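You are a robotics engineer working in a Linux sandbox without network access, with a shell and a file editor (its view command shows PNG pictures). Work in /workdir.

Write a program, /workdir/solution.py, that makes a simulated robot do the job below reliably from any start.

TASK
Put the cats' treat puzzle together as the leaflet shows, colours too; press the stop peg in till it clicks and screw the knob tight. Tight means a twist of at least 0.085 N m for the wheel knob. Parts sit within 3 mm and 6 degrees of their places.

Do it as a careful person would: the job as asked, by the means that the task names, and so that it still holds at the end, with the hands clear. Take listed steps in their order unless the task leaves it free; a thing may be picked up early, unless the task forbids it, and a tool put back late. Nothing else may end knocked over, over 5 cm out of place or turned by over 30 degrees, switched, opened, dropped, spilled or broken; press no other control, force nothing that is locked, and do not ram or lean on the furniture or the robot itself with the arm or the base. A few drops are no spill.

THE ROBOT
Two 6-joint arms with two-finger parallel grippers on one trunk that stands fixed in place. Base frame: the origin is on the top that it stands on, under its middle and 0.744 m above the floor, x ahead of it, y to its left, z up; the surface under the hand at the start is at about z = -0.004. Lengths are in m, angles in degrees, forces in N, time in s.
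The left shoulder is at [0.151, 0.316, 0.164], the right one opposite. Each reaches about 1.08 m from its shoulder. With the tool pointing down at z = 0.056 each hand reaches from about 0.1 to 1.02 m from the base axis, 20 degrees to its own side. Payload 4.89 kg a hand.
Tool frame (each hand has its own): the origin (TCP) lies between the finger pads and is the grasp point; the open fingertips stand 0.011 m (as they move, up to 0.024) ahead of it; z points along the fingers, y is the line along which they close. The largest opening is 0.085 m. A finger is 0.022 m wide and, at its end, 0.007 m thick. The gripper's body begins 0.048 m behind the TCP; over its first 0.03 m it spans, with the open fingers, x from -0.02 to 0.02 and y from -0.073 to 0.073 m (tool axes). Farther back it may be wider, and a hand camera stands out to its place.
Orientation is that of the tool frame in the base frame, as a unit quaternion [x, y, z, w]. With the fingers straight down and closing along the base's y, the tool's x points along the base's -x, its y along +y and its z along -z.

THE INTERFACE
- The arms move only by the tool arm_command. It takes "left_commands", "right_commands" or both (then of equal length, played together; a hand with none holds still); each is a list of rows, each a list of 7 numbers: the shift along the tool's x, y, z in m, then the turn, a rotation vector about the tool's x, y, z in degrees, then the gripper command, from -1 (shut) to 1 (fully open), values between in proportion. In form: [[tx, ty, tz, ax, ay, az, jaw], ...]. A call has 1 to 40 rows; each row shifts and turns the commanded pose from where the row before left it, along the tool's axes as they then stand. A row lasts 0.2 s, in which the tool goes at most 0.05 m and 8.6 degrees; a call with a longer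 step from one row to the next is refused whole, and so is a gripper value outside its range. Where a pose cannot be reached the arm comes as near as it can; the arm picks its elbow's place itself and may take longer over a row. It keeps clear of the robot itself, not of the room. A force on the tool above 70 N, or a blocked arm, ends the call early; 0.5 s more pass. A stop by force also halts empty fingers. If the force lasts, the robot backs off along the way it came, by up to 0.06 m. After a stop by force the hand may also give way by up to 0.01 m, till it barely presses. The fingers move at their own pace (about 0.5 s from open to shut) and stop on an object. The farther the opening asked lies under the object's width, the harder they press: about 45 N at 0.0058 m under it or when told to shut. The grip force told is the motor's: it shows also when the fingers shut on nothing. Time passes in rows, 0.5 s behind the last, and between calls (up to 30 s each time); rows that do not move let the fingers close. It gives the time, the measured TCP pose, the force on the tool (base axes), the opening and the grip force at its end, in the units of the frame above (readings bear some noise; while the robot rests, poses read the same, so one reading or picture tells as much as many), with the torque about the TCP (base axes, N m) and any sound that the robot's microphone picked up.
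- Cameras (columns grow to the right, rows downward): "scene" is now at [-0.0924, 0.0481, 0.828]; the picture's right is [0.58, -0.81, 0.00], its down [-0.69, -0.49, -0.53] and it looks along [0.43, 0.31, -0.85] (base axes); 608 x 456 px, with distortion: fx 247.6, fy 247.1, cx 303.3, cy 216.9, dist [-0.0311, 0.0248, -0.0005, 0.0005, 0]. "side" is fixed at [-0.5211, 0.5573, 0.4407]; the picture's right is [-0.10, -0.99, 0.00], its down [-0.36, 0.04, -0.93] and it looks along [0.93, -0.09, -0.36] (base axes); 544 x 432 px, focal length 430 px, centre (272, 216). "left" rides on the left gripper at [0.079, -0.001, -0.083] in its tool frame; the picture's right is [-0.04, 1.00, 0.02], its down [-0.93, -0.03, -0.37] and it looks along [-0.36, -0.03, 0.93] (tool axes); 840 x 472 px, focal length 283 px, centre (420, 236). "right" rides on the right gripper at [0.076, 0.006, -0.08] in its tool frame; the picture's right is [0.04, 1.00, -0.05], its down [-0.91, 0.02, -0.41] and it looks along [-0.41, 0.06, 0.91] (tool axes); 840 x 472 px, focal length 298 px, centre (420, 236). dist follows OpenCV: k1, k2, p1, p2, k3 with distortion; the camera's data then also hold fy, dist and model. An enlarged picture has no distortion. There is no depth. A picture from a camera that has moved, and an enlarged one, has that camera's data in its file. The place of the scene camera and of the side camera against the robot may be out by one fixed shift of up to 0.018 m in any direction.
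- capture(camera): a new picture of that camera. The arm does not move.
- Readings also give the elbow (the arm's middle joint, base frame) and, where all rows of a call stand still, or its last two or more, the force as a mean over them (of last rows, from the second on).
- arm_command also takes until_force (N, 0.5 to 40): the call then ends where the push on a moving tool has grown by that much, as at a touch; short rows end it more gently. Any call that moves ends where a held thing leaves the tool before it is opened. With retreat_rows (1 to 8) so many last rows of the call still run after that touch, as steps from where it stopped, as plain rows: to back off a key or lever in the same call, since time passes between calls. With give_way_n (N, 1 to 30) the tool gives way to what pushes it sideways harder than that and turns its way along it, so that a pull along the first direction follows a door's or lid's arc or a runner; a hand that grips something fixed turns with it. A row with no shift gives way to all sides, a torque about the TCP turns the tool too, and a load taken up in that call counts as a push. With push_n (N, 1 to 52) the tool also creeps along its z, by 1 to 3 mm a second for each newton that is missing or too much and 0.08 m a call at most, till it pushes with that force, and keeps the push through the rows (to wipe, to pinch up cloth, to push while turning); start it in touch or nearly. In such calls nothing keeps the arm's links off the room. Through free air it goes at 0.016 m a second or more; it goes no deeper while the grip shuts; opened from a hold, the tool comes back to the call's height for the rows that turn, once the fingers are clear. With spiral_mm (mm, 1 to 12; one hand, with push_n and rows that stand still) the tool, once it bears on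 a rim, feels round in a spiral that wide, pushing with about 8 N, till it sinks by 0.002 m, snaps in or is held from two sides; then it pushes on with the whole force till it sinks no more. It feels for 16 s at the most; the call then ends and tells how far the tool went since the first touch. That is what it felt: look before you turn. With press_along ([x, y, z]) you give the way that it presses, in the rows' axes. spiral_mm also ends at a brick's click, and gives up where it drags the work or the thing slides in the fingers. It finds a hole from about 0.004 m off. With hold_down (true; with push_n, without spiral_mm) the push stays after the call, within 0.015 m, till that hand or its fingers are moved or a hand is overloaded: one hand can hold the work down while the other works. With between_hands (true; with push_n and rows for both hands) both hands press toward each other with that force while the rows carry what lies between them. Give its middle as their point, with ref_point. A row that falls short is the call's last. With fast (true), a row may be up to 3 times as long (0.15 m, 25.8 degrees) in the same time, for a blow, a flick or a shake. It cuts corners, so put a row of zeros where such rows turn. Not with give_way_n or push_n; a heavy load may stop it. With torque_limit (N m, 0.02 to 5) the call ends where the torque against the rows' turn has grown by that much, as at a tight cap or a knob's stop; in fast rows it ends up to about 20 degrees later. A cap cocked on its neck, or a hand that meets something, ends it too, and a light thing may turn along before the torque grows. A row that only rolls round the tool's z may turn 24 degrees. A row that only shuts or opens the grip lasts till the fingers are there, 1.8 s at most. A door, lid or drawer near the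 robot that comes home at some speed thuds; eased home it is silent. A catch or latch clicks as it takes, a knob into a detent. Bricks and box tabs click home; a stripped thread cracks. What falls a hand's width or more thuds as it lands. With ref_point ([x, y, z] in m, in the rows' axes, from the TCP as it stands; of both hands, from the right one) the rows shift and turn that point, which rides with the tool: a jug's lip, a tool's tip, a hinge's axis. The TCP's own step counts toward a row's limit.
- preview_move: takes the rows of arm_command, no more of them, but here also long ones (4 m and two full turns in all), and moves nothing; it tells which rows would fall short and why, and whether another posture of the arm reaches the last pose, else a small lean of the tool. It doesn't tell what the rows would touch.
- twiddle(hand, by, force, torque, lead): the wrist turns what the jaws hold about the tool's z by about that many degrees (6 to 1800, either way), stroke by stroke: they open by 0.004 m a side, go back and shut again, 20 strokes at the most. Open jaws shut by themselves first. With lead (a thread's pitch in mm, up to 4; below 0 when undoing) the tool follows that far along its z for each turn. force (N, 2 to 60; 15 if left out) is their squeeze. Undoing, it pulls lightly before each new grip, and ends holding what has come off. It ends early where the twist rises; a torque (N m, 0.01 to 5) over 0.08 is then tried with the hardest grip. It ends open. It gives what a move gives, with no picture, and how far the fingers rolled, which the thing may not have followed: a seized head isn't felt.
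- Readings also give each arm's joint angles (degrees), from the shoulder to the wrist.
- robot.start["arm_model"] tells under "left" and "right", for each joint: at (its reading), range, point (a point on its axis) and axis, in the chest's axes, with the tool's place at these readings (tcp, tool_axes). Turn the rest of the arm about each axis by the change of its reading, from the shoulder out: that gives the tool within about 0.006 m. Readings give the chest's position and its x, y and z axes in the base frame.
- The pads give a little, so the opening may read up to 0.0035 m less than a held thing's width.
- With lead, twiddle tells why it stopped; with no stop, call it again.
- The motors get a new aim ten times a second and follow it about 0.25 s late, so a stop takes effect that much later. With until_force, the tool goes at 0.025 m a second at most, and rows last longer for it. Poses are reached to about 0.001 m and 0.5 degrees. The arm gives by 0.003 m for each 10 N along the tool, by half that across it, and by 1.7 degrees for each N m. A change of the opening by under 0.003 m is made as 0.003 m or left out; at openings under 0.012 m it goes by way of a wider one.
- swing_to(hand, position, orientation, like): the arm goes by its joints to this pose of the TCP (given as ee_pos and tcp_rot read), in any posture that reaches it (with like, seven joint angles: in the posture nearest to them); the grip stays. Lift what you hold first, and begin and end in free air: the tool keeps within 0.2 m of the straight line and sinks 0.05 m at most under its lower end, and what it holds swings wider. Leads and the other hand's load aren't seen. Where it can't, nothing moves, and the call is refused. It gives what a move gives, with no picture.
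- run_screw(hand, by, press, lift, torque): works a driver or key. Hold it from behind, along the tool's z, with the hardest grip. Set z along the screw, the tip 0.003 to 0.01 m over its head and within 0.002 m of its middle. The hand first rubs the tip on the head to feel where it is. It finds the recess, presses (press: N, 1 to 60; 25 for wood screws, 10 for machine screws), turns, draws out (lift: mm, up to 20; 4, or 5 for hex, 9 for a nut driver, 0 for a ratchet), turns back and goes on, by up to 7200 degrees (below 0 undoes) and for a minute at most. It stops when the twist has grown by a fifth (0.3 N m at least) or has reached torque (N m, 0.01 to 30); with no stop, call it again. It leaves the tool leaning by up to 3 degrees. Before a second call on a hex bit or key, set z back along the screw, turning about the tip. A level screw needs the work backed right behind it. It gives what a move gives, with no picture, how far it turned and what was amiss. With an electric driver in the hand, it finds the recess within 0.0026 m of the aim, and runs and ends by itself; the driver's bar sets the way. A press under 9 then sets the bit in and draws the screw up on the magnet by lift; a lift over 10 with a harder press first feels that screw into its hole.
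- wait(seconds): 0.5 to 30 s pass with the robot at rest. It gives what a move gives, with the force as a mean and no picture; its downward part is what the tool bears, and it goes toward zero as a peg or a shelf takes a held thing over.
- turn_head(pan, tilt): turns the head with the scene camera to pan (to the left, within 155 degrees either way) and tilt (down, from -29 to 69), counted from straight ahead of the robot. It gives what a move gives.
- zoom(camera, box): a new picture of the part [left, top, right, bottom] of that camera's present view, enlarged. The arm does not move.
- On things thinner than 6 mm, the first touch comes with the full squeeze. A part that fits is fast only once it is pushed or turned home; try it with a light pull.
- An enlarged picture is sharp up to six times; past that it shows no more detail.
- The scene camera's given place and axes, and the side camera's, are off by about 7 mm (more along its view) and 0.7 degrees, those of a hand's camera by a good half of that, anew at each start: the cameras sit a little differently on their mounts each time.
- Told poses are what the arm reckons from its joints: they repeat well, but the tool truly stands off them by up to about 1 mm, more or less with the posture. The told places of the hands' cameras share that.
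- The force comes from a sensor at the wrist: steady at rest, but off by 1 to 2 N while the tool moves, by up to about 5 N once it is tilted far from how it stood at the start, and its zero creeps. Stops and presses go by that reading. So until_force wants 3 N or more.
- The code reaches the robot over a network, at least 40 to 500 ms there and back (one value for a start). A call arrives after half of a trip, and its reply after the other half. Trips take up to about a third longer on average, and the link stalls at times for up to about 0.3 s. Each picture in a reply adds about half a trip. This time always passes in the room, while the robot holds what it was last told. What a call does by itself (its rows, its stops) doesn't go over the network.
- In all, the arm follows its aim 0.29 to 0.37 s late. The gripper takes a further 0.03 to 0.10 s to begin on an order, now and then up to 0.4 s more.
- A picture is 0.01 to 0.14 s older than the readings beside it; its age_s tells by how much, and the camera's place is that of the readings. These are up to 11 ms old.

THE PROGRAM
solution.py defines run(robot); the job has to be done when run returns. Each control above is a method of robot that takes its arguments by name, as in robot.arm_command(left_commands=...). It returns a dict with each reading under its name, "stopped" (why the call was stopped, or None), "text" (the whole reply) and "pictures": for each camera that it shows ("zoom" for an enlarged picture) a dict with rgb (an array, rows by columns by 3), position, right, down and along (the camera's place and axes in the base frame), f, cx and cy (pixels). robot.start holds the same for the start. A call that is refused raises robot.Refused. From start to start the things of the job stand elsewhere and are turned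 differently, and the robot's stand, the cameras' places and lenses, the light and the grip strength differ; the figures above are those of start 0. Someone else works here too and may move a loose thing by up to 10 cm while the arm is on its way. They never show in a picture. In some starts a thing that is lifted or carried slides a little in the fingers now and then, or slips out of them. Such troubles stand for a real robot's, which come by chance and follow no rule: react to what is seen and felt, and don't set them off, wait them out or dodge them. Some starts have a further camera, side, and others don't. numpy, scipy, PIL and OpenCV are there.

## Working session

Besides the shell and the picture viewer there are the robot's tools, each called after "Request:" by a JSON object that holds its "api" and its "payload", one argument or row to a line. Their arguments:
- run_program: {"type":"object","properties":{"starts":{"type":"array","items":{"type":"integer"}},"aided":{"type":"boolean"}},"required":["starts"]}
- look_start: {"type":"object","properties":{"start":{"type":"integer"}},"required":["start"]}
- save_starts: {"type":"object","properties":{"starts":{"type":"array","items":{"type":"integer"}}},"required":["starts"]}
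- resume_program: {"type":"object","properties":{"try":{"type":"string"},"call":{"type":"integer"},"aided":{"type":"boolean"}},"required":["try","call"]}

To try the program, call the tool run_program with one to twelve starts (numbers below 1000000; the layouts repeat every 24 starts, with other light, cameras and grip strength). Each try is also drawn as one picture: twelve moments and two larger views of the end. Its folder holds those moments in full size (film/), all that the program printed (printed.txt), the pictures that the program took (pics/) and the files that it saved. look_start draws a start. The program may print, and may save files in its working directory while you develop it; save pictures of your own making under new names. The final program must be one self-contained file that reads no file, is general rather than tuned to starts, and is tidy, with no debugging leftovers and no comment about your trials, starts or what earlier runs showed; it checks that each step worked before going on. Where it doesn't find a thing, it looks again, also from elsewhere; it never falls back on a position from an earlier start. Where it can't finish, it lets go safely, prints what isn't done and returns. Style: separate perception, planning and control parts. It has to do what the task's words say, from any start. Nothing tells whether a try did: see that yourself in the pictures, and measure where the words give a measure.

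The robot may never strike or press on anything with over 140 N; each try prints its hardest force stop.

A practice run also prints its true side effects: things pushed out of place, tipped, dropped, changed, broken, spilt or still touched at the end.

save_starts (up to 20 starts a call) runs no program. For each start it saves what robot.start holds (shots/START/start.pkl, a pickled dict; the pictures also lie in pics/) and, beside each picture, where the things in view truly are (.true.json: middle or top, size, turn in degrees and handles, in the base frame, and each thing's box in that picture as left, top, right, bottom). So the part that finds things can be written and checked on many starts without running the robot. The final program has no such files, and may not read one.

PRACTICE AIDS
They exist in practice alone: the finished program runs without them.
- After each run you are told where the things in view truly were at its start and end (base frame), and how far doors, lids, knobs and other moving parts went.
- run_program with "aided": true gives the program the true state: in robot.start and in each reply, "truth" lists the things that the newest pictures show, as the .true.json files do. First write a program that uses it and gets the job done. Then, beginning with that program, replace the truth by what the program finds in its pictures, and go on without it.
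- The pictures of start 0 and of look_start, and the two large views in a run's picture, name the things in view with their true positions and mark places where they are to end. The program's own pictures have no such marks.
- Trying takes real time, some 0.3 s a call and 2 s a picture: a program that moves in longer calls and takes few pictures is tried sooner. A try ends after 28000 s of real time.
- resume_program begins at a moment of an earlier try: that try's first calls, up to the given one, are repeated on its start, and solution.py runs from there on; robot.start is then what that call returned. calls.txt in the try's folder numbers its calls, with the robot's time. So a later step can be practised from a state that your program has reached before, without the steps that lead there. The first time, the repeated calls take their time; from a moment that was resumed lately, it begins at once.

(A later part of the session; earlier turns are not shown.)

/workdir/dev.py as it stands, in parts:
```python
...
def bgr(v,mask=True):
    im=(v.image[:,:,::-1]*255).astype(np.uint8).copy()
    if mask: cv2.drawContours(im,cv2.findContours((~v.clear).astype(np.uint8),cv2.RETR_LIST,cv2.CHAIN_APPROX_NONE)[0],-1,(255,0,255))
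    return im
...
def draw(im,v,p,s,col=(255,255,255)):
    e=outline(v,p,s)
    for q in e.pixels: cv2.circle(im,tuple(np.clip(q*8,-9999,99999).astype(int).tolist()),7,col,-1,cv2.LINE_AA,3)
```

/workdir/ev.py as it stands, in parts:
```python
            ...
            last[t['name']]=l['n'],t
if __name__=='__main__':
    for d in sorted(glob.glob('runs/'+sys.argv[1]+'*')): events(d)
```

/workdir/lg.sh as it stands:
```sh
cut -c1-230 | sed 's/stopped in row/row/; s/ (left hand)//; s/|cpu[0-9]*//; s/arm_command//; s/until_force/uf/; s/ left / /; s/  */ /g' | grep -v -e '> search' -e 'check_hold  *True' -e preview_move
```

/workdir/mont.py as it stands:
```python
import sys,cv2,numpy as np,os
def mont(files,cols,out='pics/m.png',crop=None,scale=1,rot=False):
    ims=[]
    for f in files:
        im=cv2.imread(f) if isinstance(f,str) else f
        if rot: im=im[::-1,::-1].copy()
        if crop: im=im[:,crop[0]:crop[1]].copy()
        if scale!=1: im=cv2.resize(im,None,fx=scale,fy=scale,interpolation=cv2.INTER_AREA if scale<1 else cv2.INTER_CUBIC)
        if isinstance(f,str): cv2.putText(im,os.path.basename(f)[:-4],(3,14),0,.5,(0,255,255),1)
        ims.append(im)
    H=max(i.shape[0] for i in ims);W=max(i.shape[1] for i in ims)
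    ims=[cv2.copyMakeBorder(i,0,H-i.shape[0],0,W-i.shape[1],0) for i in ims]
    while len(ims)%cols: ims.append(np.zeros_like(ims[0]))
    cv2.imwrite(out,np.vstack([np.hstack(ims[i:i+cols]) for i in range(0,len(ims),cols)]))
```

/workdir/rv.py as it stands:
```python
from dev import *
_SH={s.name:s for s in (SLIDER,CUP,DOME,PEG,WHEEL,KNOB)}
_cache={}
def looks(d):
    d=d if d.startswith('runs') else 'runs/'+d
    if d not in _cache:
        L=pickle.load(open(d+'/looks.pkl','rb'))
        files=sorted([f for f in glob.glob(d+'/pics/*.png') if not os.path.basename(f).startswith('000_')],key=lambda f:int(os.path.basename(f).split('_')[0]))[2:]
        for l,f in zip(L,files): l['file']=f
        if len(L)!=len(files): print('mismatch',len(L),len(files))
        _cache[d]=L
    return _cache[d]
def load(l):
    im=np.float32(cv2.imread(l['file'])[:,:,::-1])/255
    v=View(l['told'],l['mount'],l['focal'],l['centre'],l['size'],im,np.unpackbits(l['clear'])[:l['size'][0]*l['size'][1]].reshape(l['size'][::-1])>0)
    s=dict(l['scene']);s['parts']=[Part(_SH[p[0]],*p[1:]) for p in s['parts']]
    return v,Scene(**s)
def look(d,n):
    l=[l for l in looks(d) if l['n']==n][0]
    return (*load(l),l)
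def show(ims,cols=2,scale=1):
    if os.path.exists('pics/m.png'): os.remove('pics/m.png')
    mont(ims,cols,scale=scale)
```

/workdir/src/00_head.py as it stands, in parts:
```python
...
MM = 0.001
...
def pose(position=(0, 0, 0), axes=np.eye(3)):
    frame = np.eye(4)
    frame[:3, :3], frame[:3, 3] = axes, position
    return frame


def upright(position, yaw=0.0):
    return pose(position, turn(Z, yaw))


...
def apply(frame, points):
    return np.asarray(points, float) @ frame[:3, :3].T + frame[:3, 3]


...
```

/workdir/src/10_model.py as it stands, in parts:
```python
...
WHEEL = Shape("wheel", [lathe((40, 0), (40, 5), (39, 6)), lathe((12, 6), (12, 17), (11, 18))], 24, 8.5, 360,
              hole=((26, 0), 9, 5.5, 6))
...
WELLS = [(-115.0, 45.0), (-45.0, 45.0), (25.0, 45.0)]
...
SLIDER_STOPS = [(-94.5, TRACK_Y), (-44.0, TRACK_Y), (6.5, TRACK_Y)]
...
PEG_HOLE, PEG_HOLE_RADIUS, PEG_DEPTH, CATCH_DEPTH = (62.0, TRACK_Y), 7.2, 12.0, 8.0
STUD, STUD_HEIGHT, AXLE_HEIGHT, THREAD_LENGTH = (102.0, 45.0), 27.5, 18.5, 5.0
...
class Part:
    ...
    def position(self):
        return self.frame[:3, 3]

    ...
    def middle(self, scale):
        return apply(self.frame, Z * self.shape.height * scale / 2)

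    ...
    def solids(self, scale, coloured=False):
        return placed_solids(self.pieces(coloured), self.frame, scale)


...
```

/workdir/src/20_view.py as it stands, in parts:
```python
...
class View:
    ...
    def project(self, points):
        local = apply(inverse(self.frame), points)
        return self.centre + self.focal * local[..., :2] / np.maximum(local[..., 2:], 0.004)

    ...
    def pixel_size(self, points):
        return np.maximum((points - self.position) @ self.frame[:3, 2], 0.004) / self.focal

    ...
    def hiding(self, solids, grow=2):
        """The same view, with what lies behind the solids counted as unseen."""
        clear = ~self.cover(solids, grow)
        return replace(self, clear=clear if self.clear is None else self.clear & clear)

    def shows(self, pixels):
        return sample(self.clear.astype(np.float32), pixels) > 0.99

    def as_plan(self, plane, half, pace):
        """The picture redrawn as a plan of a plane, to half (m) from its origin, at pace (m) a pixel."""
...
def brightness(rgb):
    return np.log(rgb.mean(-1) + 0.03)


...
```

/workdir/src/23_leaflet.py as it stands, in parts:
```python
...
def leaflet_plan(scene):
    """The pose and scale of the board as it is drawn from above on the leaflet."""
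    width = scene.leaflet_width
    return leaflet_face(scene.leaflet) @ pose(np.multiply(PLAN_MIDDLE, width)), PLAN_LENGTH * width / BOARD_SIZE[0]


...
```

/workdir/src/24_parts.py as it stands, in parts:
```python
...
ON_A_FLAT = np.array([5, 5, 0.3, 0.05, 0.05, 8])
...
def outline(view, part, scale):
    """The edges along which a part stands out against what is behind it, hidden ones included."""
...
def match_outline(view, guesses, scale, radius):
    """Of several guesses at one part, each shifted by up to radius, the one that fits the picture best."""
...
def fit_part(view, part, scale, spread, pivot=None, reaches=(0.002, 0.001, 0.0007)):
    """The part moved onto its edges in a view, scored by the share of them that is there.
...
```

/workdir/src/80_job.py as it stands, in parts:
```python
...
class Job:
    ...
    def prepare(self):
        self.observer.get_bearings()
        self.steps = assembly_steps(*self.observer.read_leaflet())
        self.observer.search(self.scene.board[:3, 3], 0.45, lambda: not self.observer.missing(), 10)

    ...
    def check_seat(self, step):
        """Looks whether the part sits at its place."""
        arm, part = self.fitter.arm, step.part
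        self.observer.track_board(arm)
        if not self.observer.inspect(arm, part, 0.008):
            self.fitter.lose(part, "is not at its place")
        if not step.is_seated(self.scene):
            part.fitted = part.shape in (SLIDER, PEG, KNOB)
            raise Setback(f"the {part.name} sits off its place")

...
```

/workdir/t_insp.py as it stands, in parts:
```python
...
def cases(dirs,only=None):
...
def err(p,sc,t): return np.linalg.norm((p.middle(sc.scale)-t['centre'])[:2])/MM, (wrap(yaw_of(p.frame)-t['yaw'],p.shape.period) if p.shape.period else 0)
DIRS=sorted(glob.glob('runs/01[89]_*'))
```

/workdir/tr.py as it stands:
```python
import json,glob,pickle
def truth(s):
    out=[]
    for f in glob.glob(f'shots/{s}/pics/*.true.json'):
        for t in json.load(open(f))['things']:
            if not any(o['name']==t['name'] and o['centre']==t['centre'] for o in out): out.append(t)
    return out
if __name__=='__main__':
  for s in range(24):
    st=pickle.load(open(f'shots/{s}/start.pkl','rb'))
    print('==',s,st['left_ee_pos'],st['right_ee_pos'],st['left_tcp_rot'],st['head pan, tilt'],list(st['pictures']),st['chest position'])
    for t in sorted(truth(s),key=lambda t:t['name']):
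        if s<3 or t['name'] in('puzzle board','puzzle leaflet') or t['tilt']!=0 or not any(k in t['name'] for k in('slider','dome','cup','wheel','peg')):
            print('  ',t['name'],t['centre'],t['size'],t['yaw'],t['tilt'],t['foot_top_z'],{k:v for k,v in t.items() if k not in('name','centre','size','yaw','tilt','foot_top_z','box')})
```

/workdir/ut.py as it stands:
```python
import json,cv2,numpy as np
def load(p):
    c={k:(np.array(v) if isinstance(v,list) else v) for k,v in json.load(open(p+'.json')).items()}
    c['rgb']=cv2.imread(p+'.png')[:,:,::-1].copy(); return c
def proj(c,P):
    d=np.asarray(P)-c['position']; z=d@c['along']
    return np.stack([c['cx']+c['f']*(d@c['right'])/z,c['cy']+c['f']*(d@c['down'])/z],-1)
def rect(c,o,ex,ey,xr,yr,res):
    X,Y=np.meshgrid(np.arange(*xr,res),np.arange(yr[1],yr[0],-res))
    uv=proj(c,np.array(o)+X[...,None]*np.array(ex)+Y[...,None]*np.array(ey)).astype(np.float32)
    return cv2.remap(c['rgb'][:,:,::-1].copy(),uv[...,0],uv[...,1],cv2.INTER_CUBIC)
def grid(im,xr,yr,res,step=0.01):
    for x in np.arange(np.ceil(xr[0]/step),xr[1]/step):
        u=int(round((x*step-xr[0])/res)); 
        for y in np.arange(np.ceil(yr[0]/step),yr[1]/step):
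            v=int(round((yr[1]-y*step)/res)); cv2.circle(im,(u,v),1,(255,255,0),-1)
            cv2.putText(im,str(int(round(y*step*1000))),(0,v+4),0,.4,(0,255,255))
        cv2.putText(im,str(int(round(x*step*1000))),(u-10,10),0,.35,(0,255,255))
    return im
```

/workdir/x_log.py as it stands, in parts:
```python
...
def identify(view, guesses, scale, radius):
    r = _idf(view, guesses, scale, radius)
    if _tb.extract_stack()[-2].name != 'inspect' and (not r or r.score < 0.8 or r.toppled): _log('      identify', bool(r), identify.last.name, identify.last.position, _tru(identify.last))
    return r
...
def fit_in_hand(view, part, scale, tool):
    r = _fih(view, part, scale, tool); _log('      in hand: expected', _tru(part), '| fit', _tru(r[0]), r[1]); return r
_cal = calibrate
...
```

```bash
cd /workdir && python3 - <<'E'
exec(open('t_insp.py').read())
WHEEL.hole=((27,0),9,0,6)
R=[]
for d,n,by,rad,v,sc,p,t in cases(DIRS):
    if p.toppled: continue
    s=sc.scale;ok=identify(v,[p],s,rad) is not None;f=identify.last
    e=outline(v,p,s);share=v.shows(e.pixels).mean()
    g=fit_part(v,p,s,ON_A_FLAT)
    R.append((d,n,by,rad,p.name,share,ok,err(p,sc,t)[0],err(f,sc,t),f.score,err(g,sc,t),g.score))
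    if (err(f,sc,t)[0]>1.8 or not ok or share<0.5 or abs(err(f,sc,t)[1])>3 and not p.sunk) and err(p,sc,t)[0]<12:
        print(d,n,by,rad,p.name,'share %.2f'%share,ok,'prior %.1f'%err(p,sc,t)[0],'fit %.1f %.1f'%err(f,sc,t),'%.2f'%f.score,'stay %.1f %.1f'%err(g,sc,t),'%.2f'%g.score)
pickle.dump(R,open('/tmp/insp.pkl','wb'));print(len(R),np.percentile([r[5] for r in R],[0,1,5,20,50]),np.percentile([r[9] for r in R],[1,2,5,20,50]))
E
```

```text
018_start5 169 take 0.004 black stop peg share 0.32 True prior 0.7 fit 0.8 0.0 0.79 stay 0.8 0.0 0.79
018_start7 166 check_seat 0.008 blue slider share 1.00 True prior 1.6 fit 1.9 -0.7 0.68 stay 1.9 -0.7 0.68
018_start8 107 take 0.004 yellow slider share 0.47 True prior 1.2 fit 1.4 0.7 0.93 stay 1.4 0.7 0.93
018_start8 133 check_seat 0.008 yellow slider share 1.00 True prior 1.3 fit 2.2 1.5 0.68 stay 0.1 0.1 0.69
019_start10 129 check_seat 0.008 blue slider share 1.00 True prior 1.0 fit 1.9 0.4 0.61 stay 0.3 -0.0 0.74
019_start10 361 take 0.012 black knob share 0.73 True prior 5.2 fit 3.5 0.0 0.70 stay 3.3 0.0 0.77
019_start10 364 take 0.004 black knob share 0.42 True prior 3.5 fit 6.7 0.0 0.74 stay 1.4 0.0 0.81
019_start10 374 take 0.012 black knob share 0.46 True prior 3.0 fit 1.0 0.0 0.90 stay 1.0 0.0 0.90
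019_start10 377 take 0.004 black knob share 0.00 False prior 1.0 fit 3.6 0.0 0.00 stay 1.0 0.0 0.00
019_start10 386 take 0.012 black knob share 0.41 True prior 2.5 fit 2.7 0.0 0.78 stay 0.6 0.0 0.80
019_start10 389 take 0.004 black knob share 0.00 False prior 2.7 fit 8.3 0.0 0.06 stay 2.7 0.0 0.00
019_start10 476 disturbed 0.004 red slider share 1.00 False prior 1.5 fit 1.5 -0.2 0.59 stay 1.5 -2.1 0.54
019_start10 498 disturbed 0.004 yellow slider share 1.00 True prior 1.5 fit 1.8 0.8 0.73 stay 1.8 0.8 0.73
019_start11 205 take 0.004 red slider share 0.49 True prior 1.0 fit 0.7 -0.0 0.90 stay 0.7 -0.0 0.90
019_start13 563 disturbed 0.004 red slider share 1.00 True prior 1.2 fit 2.0 -1.3 0.70 stay 2.0 -1.3 0.70
019_start14 425 disturbed 0.004 yellow slider share 1.00 True prior 1.1 fit 2.8 0.1 0.63 stay 1.2 -0.3 0.62
019_start2 191 take 0.004 red slider share 0.44 True prior 0.1 fit 0.4 0.4 0.95 stay 0.4 0.4 0.95
019_start2 217 check_seat 0.008 red slider share 1.00 True prior 0.9 fit 1.9 0.5 0.65 stay 0.4 0.3 0.90
019_start3 444 disturbed 0.004 red slider share 1.00 False prior 3.2 fit 1.2 -2.6 0.48 stay 2.5 0.6 0.56
019_start3 464 disturbed 0.004 blue slider share 0.81 False prior 1.2 fit 2.5 2.7 0.45 stay 0.9 0.7 0.92
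019_start3 470 disturbed 0.004 blue slider share 1.00 True prior 1.1 fit 1.9 1.0 0.85 stay 1.9 1.0 0.83
019_start3 497 check_seat 0.008 blue slider share 1.00 True prior 1.9 fit 2.6 0.6 0.65 stay 2.6 0.6 0.65
019_start4 80 take 0.004 blue slider share 0.77 True prior 1.6 fit 1.9 -0.3 0.92 stay 1.9 -0.3 0.92
019_start4 404 disturbed 0.004 red slider share 1.00 False prior 1.5 fit 0.6 3.7 0.55 stay 1.6 0.4 0.71
019_start7 482 disturbed 0.004 yellow slider share 1.00 True prior 2.0 fit 2.5 0.4 0.75 stay 2.5 0.5 0.74
827 [0.    0.499 0.72  1.    1.   ] [0.479 0.647 0.735 0.861 0.964]
```

```bash
cd /workdir && python3 - <<'E'
exec(open('t_insp.py').read())
ims=[]
want={('018_start8',133),('019_start10',129),('019_start10',476),('019_start2',217),('019_start3',444),('019_start3',497)}
for d,n,by,rad,v,sc,p,t in cases(sorted({'runs/'+w[0] for w in want}),['slider']):
    if (d,n) not in want: continue
    s=sc.scale;q=replace(p,frame=upright([*t['centre'][:2],p.position[2]],t['yaw']))
    c=v.project(q.middle(s));r=0.042/v.pixel_size(p.position)
    W=np.float32([[210/r,0,210-c[0]*210/r],[0,210/r,210-c[1]*210/r]])
    im=np.uint8(np.clip(v.image[:,:,::-1]**0.7*255,0,255));draw(im,v,q,s,(0,255,0));ims.append(cv2.warpAffine(im,W,(420,420)))
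show(ims,3)
E
```

```text
(no output)
```

View /workdir/pics/m.png

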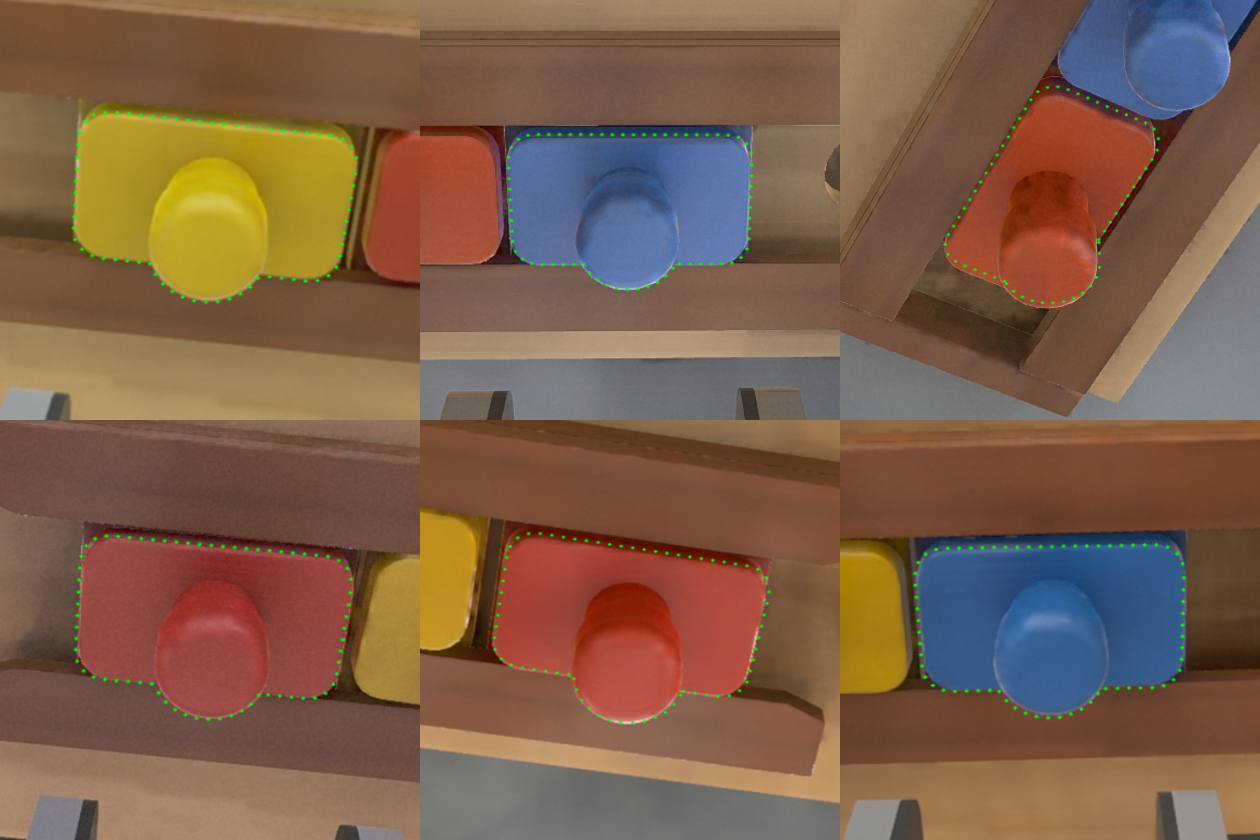

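```bash
cd /workdir && python3 - <<'E'
exec(open('t_insp.py').read())
import dev
C=[c for c in cases(DIRS,['slider']) if c[6].sunk and err(c[6],c[5],c[7])[0]<4][::2]
lk=dev.likeness
for sunk,w in ((12,0),(10,0),(12,0.4),(12,0.8)):
    dev.likeness=lambda c:(lambda rgb:lk(c)(rgb)+w*brightness(rgb))
    R=[]
    for d,n,by,rad,v,sc,p,t in C:
        v.memory.clear();s=sc.scale;p=replace(p,sunk=sunk)
        f=max([fit_part(v,q,s,ON_A_FLAT) for q in (p,match_outline(v,[p],s,rad))],key=lambda f:f.score)
        e=(f.middle(s)-t['centre'])@sc.board[:3,:3]/MM;R.append((e[0],e[1],f.score));v.memory.clear()
    R=np.array(R);print(sunk,w,len(R),np.abs(R).mean(0),np.abs(R).max(0),np.sort(R[:,2])[:5])
E
```

```text
12 0 62 [0.419 0.653 0.821] [1.501 2.464 0.956] [0.587 0.676 0.691 0.701 0.706]
10 0 62 [0.415 0.708 0.79 ] [1.459 1.711 0.957] [0.543 0.588 0.634 0.662 0.662]
12 0.4 62 [0.43  0.464 0.92 ] [1.581 1.369 1.   ] [0.721 0.788 0.791 0.797 0.824]
12 0.8 62 [0.427 0.494 0.947] [1.569 1.379 1.   ] [0.754 0.771 0.853 0.864 0.879]
```

Request:
{"api": "look_start", "payload": {
  "start": 18
}}

```text
time_s: 0.0
left_ee_pos: [0.3514, 0.8899, 0.3304]
left_tcp_rot: [0.001, 1.0, 0.0, 0.0]
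left_force: [0.0, 0.0, 0.0]
left_ft_torque: [0.0, 0.0, 0.0]
left_opening: 0.0851
left_grip_force: 0.0
left_joint angles: [-72.3, 6.0, 0.0, 86.1, 92.1, 90.0, -72.3]
left_elbow: [0.0799, 0.4601, 0.5868]
right_ee_pos: [0.3884, 0.0116, 0.3418]
right_tcp_rot: [0.001, 1.0, 0.001, -0.001]
right_force: [0.0, 0.0, 0.0]
right_ft_torque: [0.0, 0.0, 0.0]
right_opening: 0.0851
right_grip_force: 0.0
right_joint angles: [38.4, 4.5, 0.0, 86.0, 90.5, 89.9, 38.4]
right_elbow: [0.0819, -0.394, 0.588]
chest position: [0.0001, 0.0001, 0.164]
chest axes: [[1.0, -0.0005, 0.0], [0.0005, 1.0, 0.0], [0.0, 0.0, 1.0]]
head pan, tilt: [38.2, 61.5]
pictures: runs/023_start18/pics/000_scene.png, runs/023_start18/pics/000_right.png, runs/023_start18/pics/000_left.png, runs/023_start18/pics/000_side.png
```

View /workdir/runs/023_start18/pics/000_scene.png

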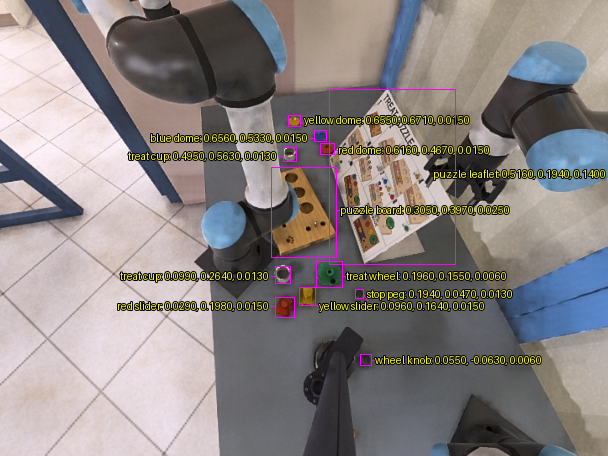

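View /workdir/runs/019_start15/film.png

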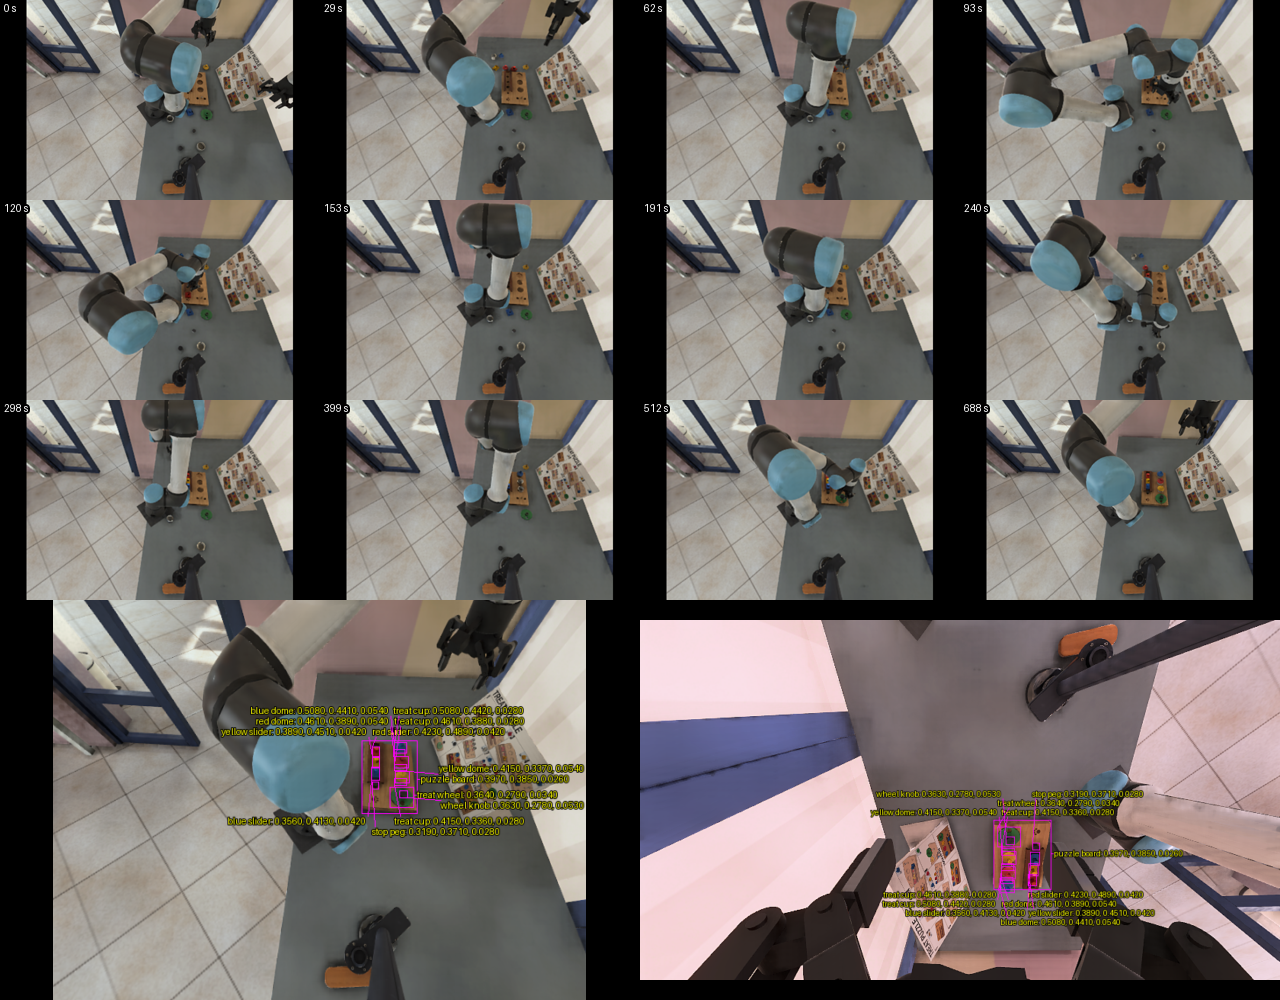

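```bash
cd /workdir && sed -n 30,38p src/22_board.py; sed -n '/^def leaflet_plan/,$p' src/23_leaflet.py | head -60
```

```text
BOARD_SPANS = np.outer(BOARD_SIZE[:2], [-0.5, 0.5])
BOARD_TOP, BOARD_FOOT = box_edge(*BOARD_SPANS, 0.0), box_edge(*BOARD_SPANS, -BOARD_SIZE[2])
RAIL_TOPS = np.vstack([box_edge(RAIL_ENDS, span, RAIL_HEIGHT) for span in RAIL_SPANS])
RAIL_TOPS = RAIL_TOPS[(RAIL_TOPS[:, 0] > -135) & ((RAIL_TOPS[:, 0] < 40) | (abs(RAIL_TOPS[:, 1] - TRACK_Y) > 20))]
SMALL_HOLES = ([(stop, 10.0) for stop in SLIDER_STOPS] + [(PEG_HOLE, PEG_HOLE_RADIUS)]
               + [((STUD[0], STUD[1] + side * TREAT_HOLE_OFFSET), TREAT_HOLE_RADIUS) for side in (-1, 1)])
PAW = ((118.0, -57.0), (8.0, 6.5))
BOARD_MARKS = np.vstack([round_edge(well, WELL_RADIUS, count=48) for well in WELLS]
                        + [round_edge(*mark) for mark in SMALL_HOLES + [PAW]])
def leaflet_plan(scene):
    """The pose and scale of the board as it is drawn from above on the leaflet."""
    width = scene.leaflet_width
    return leaflet_face(scene.leaflet) @ pose(np.multiply(PLAN_MIDDLE, width)), PLAN_LENGTH * width / BOARD_SIZE[0]


def read_colours(view, scene):
    """The colours of the sliders and those of the domes, in the order of their places; or None."""
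    frame, scale = leaflet_plan(scene)
    plan = view.as_plan(frame, 240 * scale, 2 * scale)
    edges = projected(plan, frame, scale, BOARD_TOP)
    shifts = np.array(list(itertools.product(range(-20, 21), repeat=2)))
    fits = -(sample(plan.slopes("print", lambda rgb: -whiteness(rgb), 2.0), edges.pixels + shifts[:, None])
             * edges.normals).sum((1, 2)) / len(BOARD_TOP)

    def colour_at(place):
        pixels = plan.project(apply(frame, np.vstack([ring(r, 0, place) for r in (4, 8, 11)]) * scale))
        pixels = pixels + shifts[fits.argmax()]
        return hue_of(sample(plan.image, pixels)) if plan.shows(pixels).all() else None
    sliders, domes = [colour_at(stop) for stop in SLIDER_STOPS], [colour_at(well) for well in WELLS]
    legible = (fits.max() > 0.4 and set(sliders) == set(domes) == {"red", "yellow", "blue"}
               and colour_at((STUD[0] - 27, STUD[1])) == "green")
    return (sliders, domes) if legible else None


def find_table_edges(views, scene):
    """The sides of the dark table top that the views show, as (point, inward normal)."""
    level, pace = pose([*scene.board[:2, 3], scene.table]), 0.005
    solids = [leaflet_solid(scene), apply(scene.board, BOARD_SLAB * scene.scale)]
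    plans = [view.hiding(solids, 8).as_plan(level, 0.9, pace) for view in views]
    slopes = sum(plan.slopes("brightness", brightness, 1.7) for plan in plans)
    slopes = slopes / np.maximum(sum(plan.clear for plan in plans), 1)[..., None]
    rows, columns = np.nonzero(np.linalg.norm(slopes, axis=-1) > 0.55)
    places = (np.c_[columns, rows] - plans[0].centre) * [1, -1]
    standing = (np.vstack([solids[0][:2], solids[1]]) - level[:3, 3])[:, :2] / pace
    lengths, distances = np.zeros(360), np.zeros(360)
    for angle in range(360):
        outward = turn(Z, angle)[:2, 0]
        rising = (unit(slopes[rows, columns]) * [1, -1]) @ outward > 0.93
        rising &= places @ outward > (standing @ outward).max() + 8
        votes = np.convolve(np.histogram(places[rising] @ outward, np.arange(20, 181))[0], np.ones(5) / 5, "same")
        lengths[angle], distances[angle] = votes.max() * pace, (20.5 + votes.argmax()) * pace
    first = lengths.reshape(4, 90).sum(0).argmax()
    return [(level[:3, 3] + turn(Z, angle)[:, 0] * distances[angle], -turn(Z, angle)[:, 0])
            for angle in range(first, 360, 90) if lengths[angle] > 0.12]
```

```bash
cd /workdir && cat > cmp.py <<'E'
from rv import *
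def pair(d,w=420,marks=False):
    L=looks(d);out=[]
    l=[l for l in L if 'read_leaflet' in l['by']][-1];v,sc=load(l)
    fr,s=leaflet_plan(sc);items=[(v,fr,s)]
    l=[l for l in L if 'track_board' in l['by']][-1];l=([l for l in L if 'disturbed' in l['by'] and 'track_board' in l['by']] or [l])[0]
    v,sc=load(l);items.append((v,sc.board@pose(Z*0.012),sc.scale))
    for v,fr,s in items:
        pl=v.as_plan(fr,180*s,360*s/w);im=bgr(pl,False)
        if marks:
            for q in SLIDER_STOPS+WELLS+[STUD,PEG_HOLE,(STUD[0]+27,STUD[1]),(-150,-95),(150,95),(150,-95),(-150,95)]:
                cv2.drawMarker(im,tuple(pl.project(apply(fr,np.array([*q,0])*s)).round().astype(int).tolist()),(255,255,255),cv2.MARKER_CROSS,9,1)
        out.append(cv2.resize(im[int(w*0.17):int(w*0.83)],(w,int(w*0.66))))
    return out
if __name__=='__main__':
    D=sorted(glob.glob('runs/'+sys.argv[1]+'*'));ims=[]
    for d in D:
        a,b=pair(d,190);im=np.hstack([a,b]);cv2.putText(im,d.split('start')[1],(2,12),0,0.45,(255,0,255),1);ims.append(im)
    show(ims,3)
E
python3 - <<'E'
from cmp import *
show(pair('runs/019_start15',640,True),2)
E
```

```text
(no output)
```

View /workdir/pics/m.png

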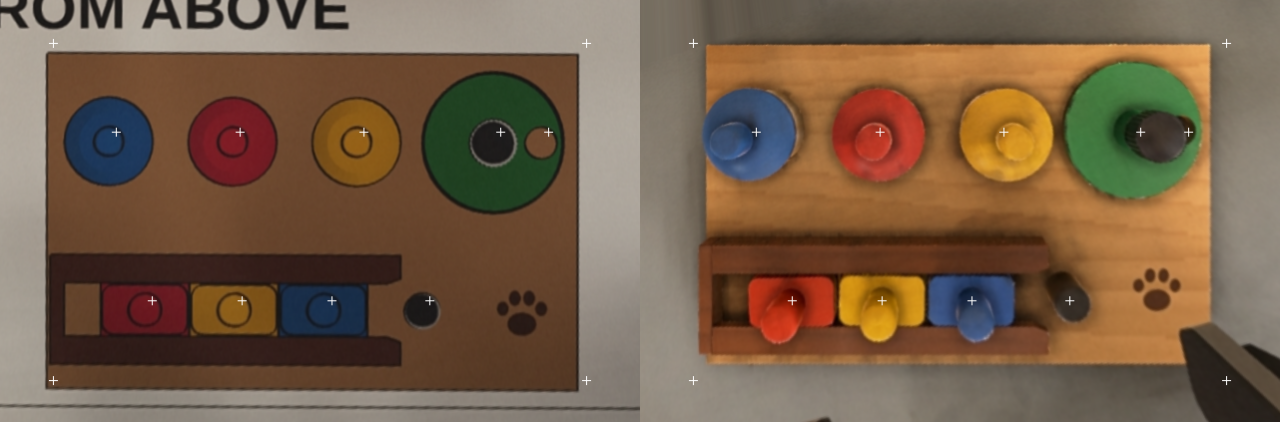

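```bash
cd /workdir && f(){ sh lg.sh | grep -v -e '> take' -e '> insert' | cut -c1-170 | sed 's/in hand: expected//'; }; grep -m3 -B10 SETBACK runs/019_start11/log.txt | f; echo ==13; grep -m3 -B7 SETBACK runs/019_start13/log.txt | f; echo ==2;  grep -m1 -B3 SETBACK runs/019_start2/log.txt | f; echo == 7; grep -B3 'SETBACK the board' runs/019_start7/log.txt | f
```

```text
[74|97s] approach blue slider tilt 15
[75|97s] inspect blue slider True err [ 0.51 -0.34 -0.84] yaw 0.2 tilt 0/0.0 sc 0.96
[78|101s] inspect blue slider True err [ 1.08 -1.2 -1.03] yaw 0.1 tilt 0/0.0 sc 0.75
[84|108s]  err [ 0.93 0.08 -0.95] yaw -0.2 tilt 0/0.4 sc 1.00 | fit err [ 0.15 0.32 -1.17] yaw -0.2 tilt 0/0.2 sc 1.00 True
[85|108s] track_board moved 1.6 err [ 1.42 -1.41] -0.6 z -0.1
[87|111s] {'uf': 4} [0.3222, 0.3816, 0.0732] F [0.3, -0.7, 1.2] open 0.0192 ['row 4: FORCE']
[88|113s] {'uf': 8} [0.3222, 0.3817, 0.0732] F [0.3, -0.8, 0.9] open 0.0192 ['row 5: FORCE']
[88|113s] lower short 3.1
[88|113s] !! SETBACK the blue slider does not go in
[89|115s] > set_aside 
[92|117s]  err [2.49 0.04 3.05] yaw -3.9 tilt 0/0.1 sc 1.00 | fit err [ 1.61 -0.04 -1.38] yaw 0.2 tilt 0/0.8 sc 0.96 False
[92|117s] check_hold False grip 50.0 err [ 1.61 -0.04 -1.38] yaw 0.2 tilt 0/0.8 sc 1.00 open -0.9
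[96|119s]  err [ 1.41 -0.44 -1.58] yaw 0.2 tilt 0/0.8 sc 1.00 | fit err [ 1.36 -0.31 -1.67] yaw 0.2 tilt 0/0.9 sc 1.00 True
[100|121s]  err [ 1.19 0.06 -1.84] yaw 0.7 tilt 1/0.6 sc 1.00 | fit err [ 1.24 0.19 -2.04] yaw 0.6 tilt 1/0.5 sc 1.00 True
[104|123s]  err [ 1.62 0.26 -1.91] yaw 0.6 tilt 1/1.0 sc 1.00 | fit err [ 1.91 0.27 -1.83] yaw 0.5 tilt 1/1.0 sc 0.96 True
[107|125s] {} [0.2963, 0.5236, 0.1644] F [-0.7, -0.1, -0.4] open 0.012 ['row 5: the held thing the tool']
[107|125s] !! SETBACK the arm stopped short: row 5: the held thing left the tool; the commanded pose is now the measured one
[107|125s] !! SETBACK the blue slider slipped out of the fingers
==13
[133|190s] approach yellow slider tilt 15
[134|190s] inspect yellow slider True err [ 0.49 -0.28 -0.17] yaw 0.1 tilt 0/0.0 sc 1.00
[139|196s] inspect yellow slider True err [ 0.3 -0.43 -0.23] yaw 0.1 tilt 0/0.0 sc 1.00
[146|204s]  err [-0.02 -0.64 0.17] yaw -3.9 tilt 0/0.2 sc 1.00 | fit err [-0.42 -0.57 -1.15] yaw 0.2 tilt 0/0.8 sc 0.90 False
[146|204s] check_hold False grip 22.3 err [-0.42 -0.57 -1.15] yaw 0.2 tilt 0/0.8 sc 1.00 open -0.4
[146|204s] !! SETBACK the yellow slider slid in the fingers
--
[352|446s] track_board moved 1.5 err [ 8.31 10.23] -0.6 z -0.6
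[354|450s] {'uf': 4} [0.463, 0.3157, 0.0784] F [-0.7, 0.4, 0.1] open 0.0152 ['row 6: FORCE']
[355|452s] {'uf': 8} [0.4628, 0.3155, 0.0784] F [-0.9, 0.0, 0.2] open 0.0152 ['row 6: FORCE']
[356|454s] {'uf': 12} [0.4633, 0.3158, 0.0785] F [-0.8, 0.5, 0.6] open 0.0152 ['row 7: FORCE']
[357|456s] {'uf': 16} [0.4629, 0.3152, 0.0784] F [-0.9, -0.2, 1.1] open 0.0152 ['row 8: FORCE']
[357|456s] lower short 6.4
[357|456s] !! SETBACK the red dome does not go in
--
[384|489s] track_board moved 3.3 err [6.13 7.7 ] -0.5 z -0.6
[388|495s] {'uf': 4} [0.4629, 0.3153, 0.0772] F [-0.7, 0.3, 0.7] open 0.0156 ['row 7: FORCE']
[389|497s] {'uf': 8} [0.4632, 0.3154, 0.0772] F [-0.4, 0.2, 0.9] open 0.0156 ['row 5: FORCE']
[390|499s] {'uf': 12} [0.4636, 0.3155, 0.0774] F [-0.6, -0.1, 1.2] open 0.0156 ['row 7: FORCE']
[391|501s] {'uf': 16} [0.4641, 0.3155, 0.0775] F [-0.5, 0.3, 1.3] open 0.0156 ['row 7: FORCE']
[391|501s] lower short 6.0
[391|501s] !! SETBACK the red dome does not go in
==2
[179|286s] approach red slider tilt 30
[180|286s] inspect red slider True err [0.4 0.03 0.05] yaw 0.5 tilt 0/0.0 sc 0.96
[184|292s] !! SETBACK the hand does not get to its place
== 7
[388|549s]  err [ 0.7 -0.48 -0.82] yaw 0.5 tilt 0/0.3 sc 1.00 | fit err [ 0.58 -0.74 -0.64] yaw 0.7 tilt 0/0.4 sc 0.94 True
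[389|549s] !! SETBACK the board is not where it was
```

```bash
cd /workdir && sed -n '/^def projected/,/^def find_board/p' src/22_board.py; sed -n '/^def find_board/,/^def calibrate/p' src/22_board.py; grep track_board runs/019_start13/log.txt | sh lg.sh | sed -n '15,24p'; python3 - <<'E'
from rv import *
ims=[]
for d,n in (('019_start13',352),('019_start7',389)):
    v,sc,l=look(d,n); v=v.hiding([s for p in sc.parts for s in p.solids(sc.scale)],3);ims.append(cv2.resize(bgr(v),(700,394)))
show(ims,2)
E
```

```text
def projected(view, frame, scale, edge):
    """The part of a model's edge that a view shows."""
    pixels = view.project(apply(frame, edge[:, :3] * scale))
    along = unit(view.project(apply(frame, (edge[:, :3] + 0.1 * edge[:, 3:]) * scale)) - pixels)
    return Edges(view, edge[:, :3], pixels, along[:, ::-1] * [-1, 1]).only(view.shows(pixels))


RAIL_SPANS = [(TRACK_Y - RAIL_OUTER, TRACK_Y - RAIL_INNER), (TRACK_Y + RAIL_INNER, TRACK_Y + RAIL_OUTER)]
BOARD_SPANS = np.outer(BOARD_SIZE[:2], [-0.5, 0.5])
BOARD_TOP, BOARD_FOOT = box_edge(*BOARD_SPANS, 0.0), box_edge(*BOARD_SPANS, -BOARD_SIZE[2])
RAIL_TOPS = np.vstack([box_edge(RAIL_ENDS, span, RAIL_HEIGHT) for span in RAIL_SPANS])
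RAIL_TOPS = RAIL_TOPS[(RAIL_TOPS[:, 0] > -135) & ((RAIL_TOPS[:, 0] < 40) | (abs(RAIL_TOPS[:, 1] - TRACK_Y) > 20))]
SMALL_HOLES = ([(stop, 10.0) for stop in SLIDER_STOPS] + [(PEG_HOLE, PEG_HOLE_RADIUS)]
               + [((STUD[0], STUD[1] + side * TREAT_HOLE_OFFSET), TREAT_HOLE_RADIUS) for side in (-1, 1)])
PAW = ((118.0, -57.0), (8.0, 6.5))
BOARD_MARKS = np.vstack([round_edge(well, WELL_RADIUS, count=48) for well in WELLS]
                        + [round_edge(*mark) for mark in SMALL_HOLES + [PAW]])
BOARD_SLAB = np.array(list(itertools.product(*BOARD_SPANS, (0, -BOARD_SIZE[2]))))
BOARD_FITTINGS = ([np.array(list(itertools.product(RAIL_ENDS, span, (0, RAIL_HEIGHT)))) for span in RAIL_SPANS]
                  + [lathe((5, 0), (5, STUD_HEIGHT)) + [*STUD, 0]])


def board_edges(view, frame, scale, reach):
    """The board's edges as found within reach (m) of where frame puts them, and how many were sought."""
    eye = apply(inverse(frame), view.position) / scale

    def facing(edge):
        return (unit(eye - edge[:, :3]) * np.cross(edge[:, 3:], Z)).sum(1)

    past_rails = view.hiding(placed_solids(BOARD_FITTINGS, frame, scale))
    outline = np.vstack([BOARD_TOP[facing(BOARD_TOP) < 0], BOARD_FOOT[facing(BOARD_FOOT) > 0.15][::3]])
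    sought = [(projected(past_rails, frame, scale, outline), warmth),
              (projected(past_rails, frame, scale, BOARD_MARKS), darkness),
              (projected(view, frame, scale, RAIL_TOPS[facing(RAIL_TOPS) < 0]), darkness)]
    pixels = max(2.0, reach / view.pixel_size(frame[:3, 3]))
    return [edges.snapped(inside, pixels) for edges, inside in sought], sum(len(edges) for edges, _ in sought)


def board_agreement(view, frame, scale):
    """The share of the board's edges in a view that lie where frame puts them."""
    found, sought = board_edges(view, frame, scale, 0.001)
    close = max(1.0, 0.0004 / view.pixel_size(frame[:3, 3]))
    return sum((np.abs(edges.misfit(frame, scale)) < close).sum() for edges in found) / max(sought, 120)


def fit_board(view, frame, scale, reaches=(0.004, 0.002, 0.001), height_known=False):
    """The board's pose in one view, starting from a near guess."""
    spread = np.array([10, 10, 0.01 if height_known else 10, 10])
    for reach in reaches:
        found, _ = board_edges(view, frame, scale, reach)
        width = max(0.5, reach / view.pixel_size(frame[:3, 3]) / 6)

        def errors(change, frame=frame, found=found, width=width):
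            moved = frame @ upright(change[:3] * MM, change[3])
            return np.concatenate([softened(edges.misfit(moved, scale), width) for edges in found]
                                  + [change / spread])
        change = least_squares(errors, np.zeros(4), max_nfev=30).x
        frame = frame @ upright(change[:3] * MM, change[3])
    return frame


def find_board(views, table, scales):
def find_board(views, table, scales):
    """The board's pose and scale from views of the table, which lies at about the given level; or None."""
    level = pose([*views[0].position[:2], table + BOARD_SIZE[2] * np.mean(scales)])
    plans = [view.as_plan(level, 0.6, 0.005) for view in views]
    seen = np.maximum(sum(plan.clear for plan in plans), 1).astype(np.float32)[..., None]
    layers = [(edge, sum(plan.slopes(inside.__name__, inside, 1.0) for plan in plans) / seen)
              for edge, inside in ((BOARD_TOP, warmth), (np.vstack([BOARD_MARKS[::2], RAIL_TOPS[::2]]), darkness))]
    guesses = []
    for scale, yaw in itertools.product(scales, range(0, 360, 4)):
        scores = 0
        for edge, slopes in layers:
            edges = projected(replace(plans[0], clear=seen[..., 0]), level @ upright(0 * Z, yaw), scale, edge)
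            columns, rows = np.round(edges.pixels - plans[0].centre + 42).astype(int).T
            stencil = np.zeros((85, 85, 2), np.float32)
            np.add.at(stencil, (rows, columns), -edges.normals)
            scores += sum(cv2.filter2D(slopes[..., k], -1, stencil[..., k], borderType=0) for k in (0, 1))
        place = plans[0].on_level(cv2.minMaxLoc(scores)[3], level[2, 3])
        guesses.append((scores.max(), upright(place, yaw), scale))
    found = []
    for _, frame, scale in sorted(guesses, key=lambda guess: -guess[0])[:6]:
        view = max(views, key=lambda view: len(projected(view, frame, scale, BOARD_TOP)))
        frame = fit_board(view, frame, scale, (0.010, 0.005, 0.002))
        stretch = (view.position[2] - level[2, 3]) / (view.position[2] - frame[2, 3])
        found.append((board_agreement(view, frame, scale),
                      shifted(frame, (frame[:3, 3] - view.position) * (stretch - 1)), scale * stretch))
    agreement, frame, scale = max(found, key=lambda result: result[0])
    return (frame, scale) if agreement > 0.4 else None


def calibrate(groups, frame, scale, keep_scale=False):
[282|365s] track_board moved 0.3 err [0.13 0.34] -0.6 z -0.6
[288|375s] track_board moved 0.1 err [0.2 0.25] -0.5 z -0.6
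[302|391s] track_board moved 0.1 err [0.3 0.15] -0.5 z -0.6
[307|400s] track_board moved 0.1 err [0.26 0.03] -0.5 z -0.6
[321|414s] track_board moved 0.4 err [-0.13 0.21] -0.5 z -0.6
[326|422s] track_board moved 0.2 err [0.09 0.17] -0.5 z -0.6
[344|443s] track_board moved 6.2 err [4.1 4.93] -0.6 z -0.6
[348|444s] track_board moved 8.3 err [ 9.19 11.5 ] -0.5 z -0.6
[352|446s] track_board moved 1.5 err [ 8.31 10.23] -0.6 z -0.6
[384|489s] track_board moved 3.3 err [6.13 7.7 ] -0.5 z -0.6
```

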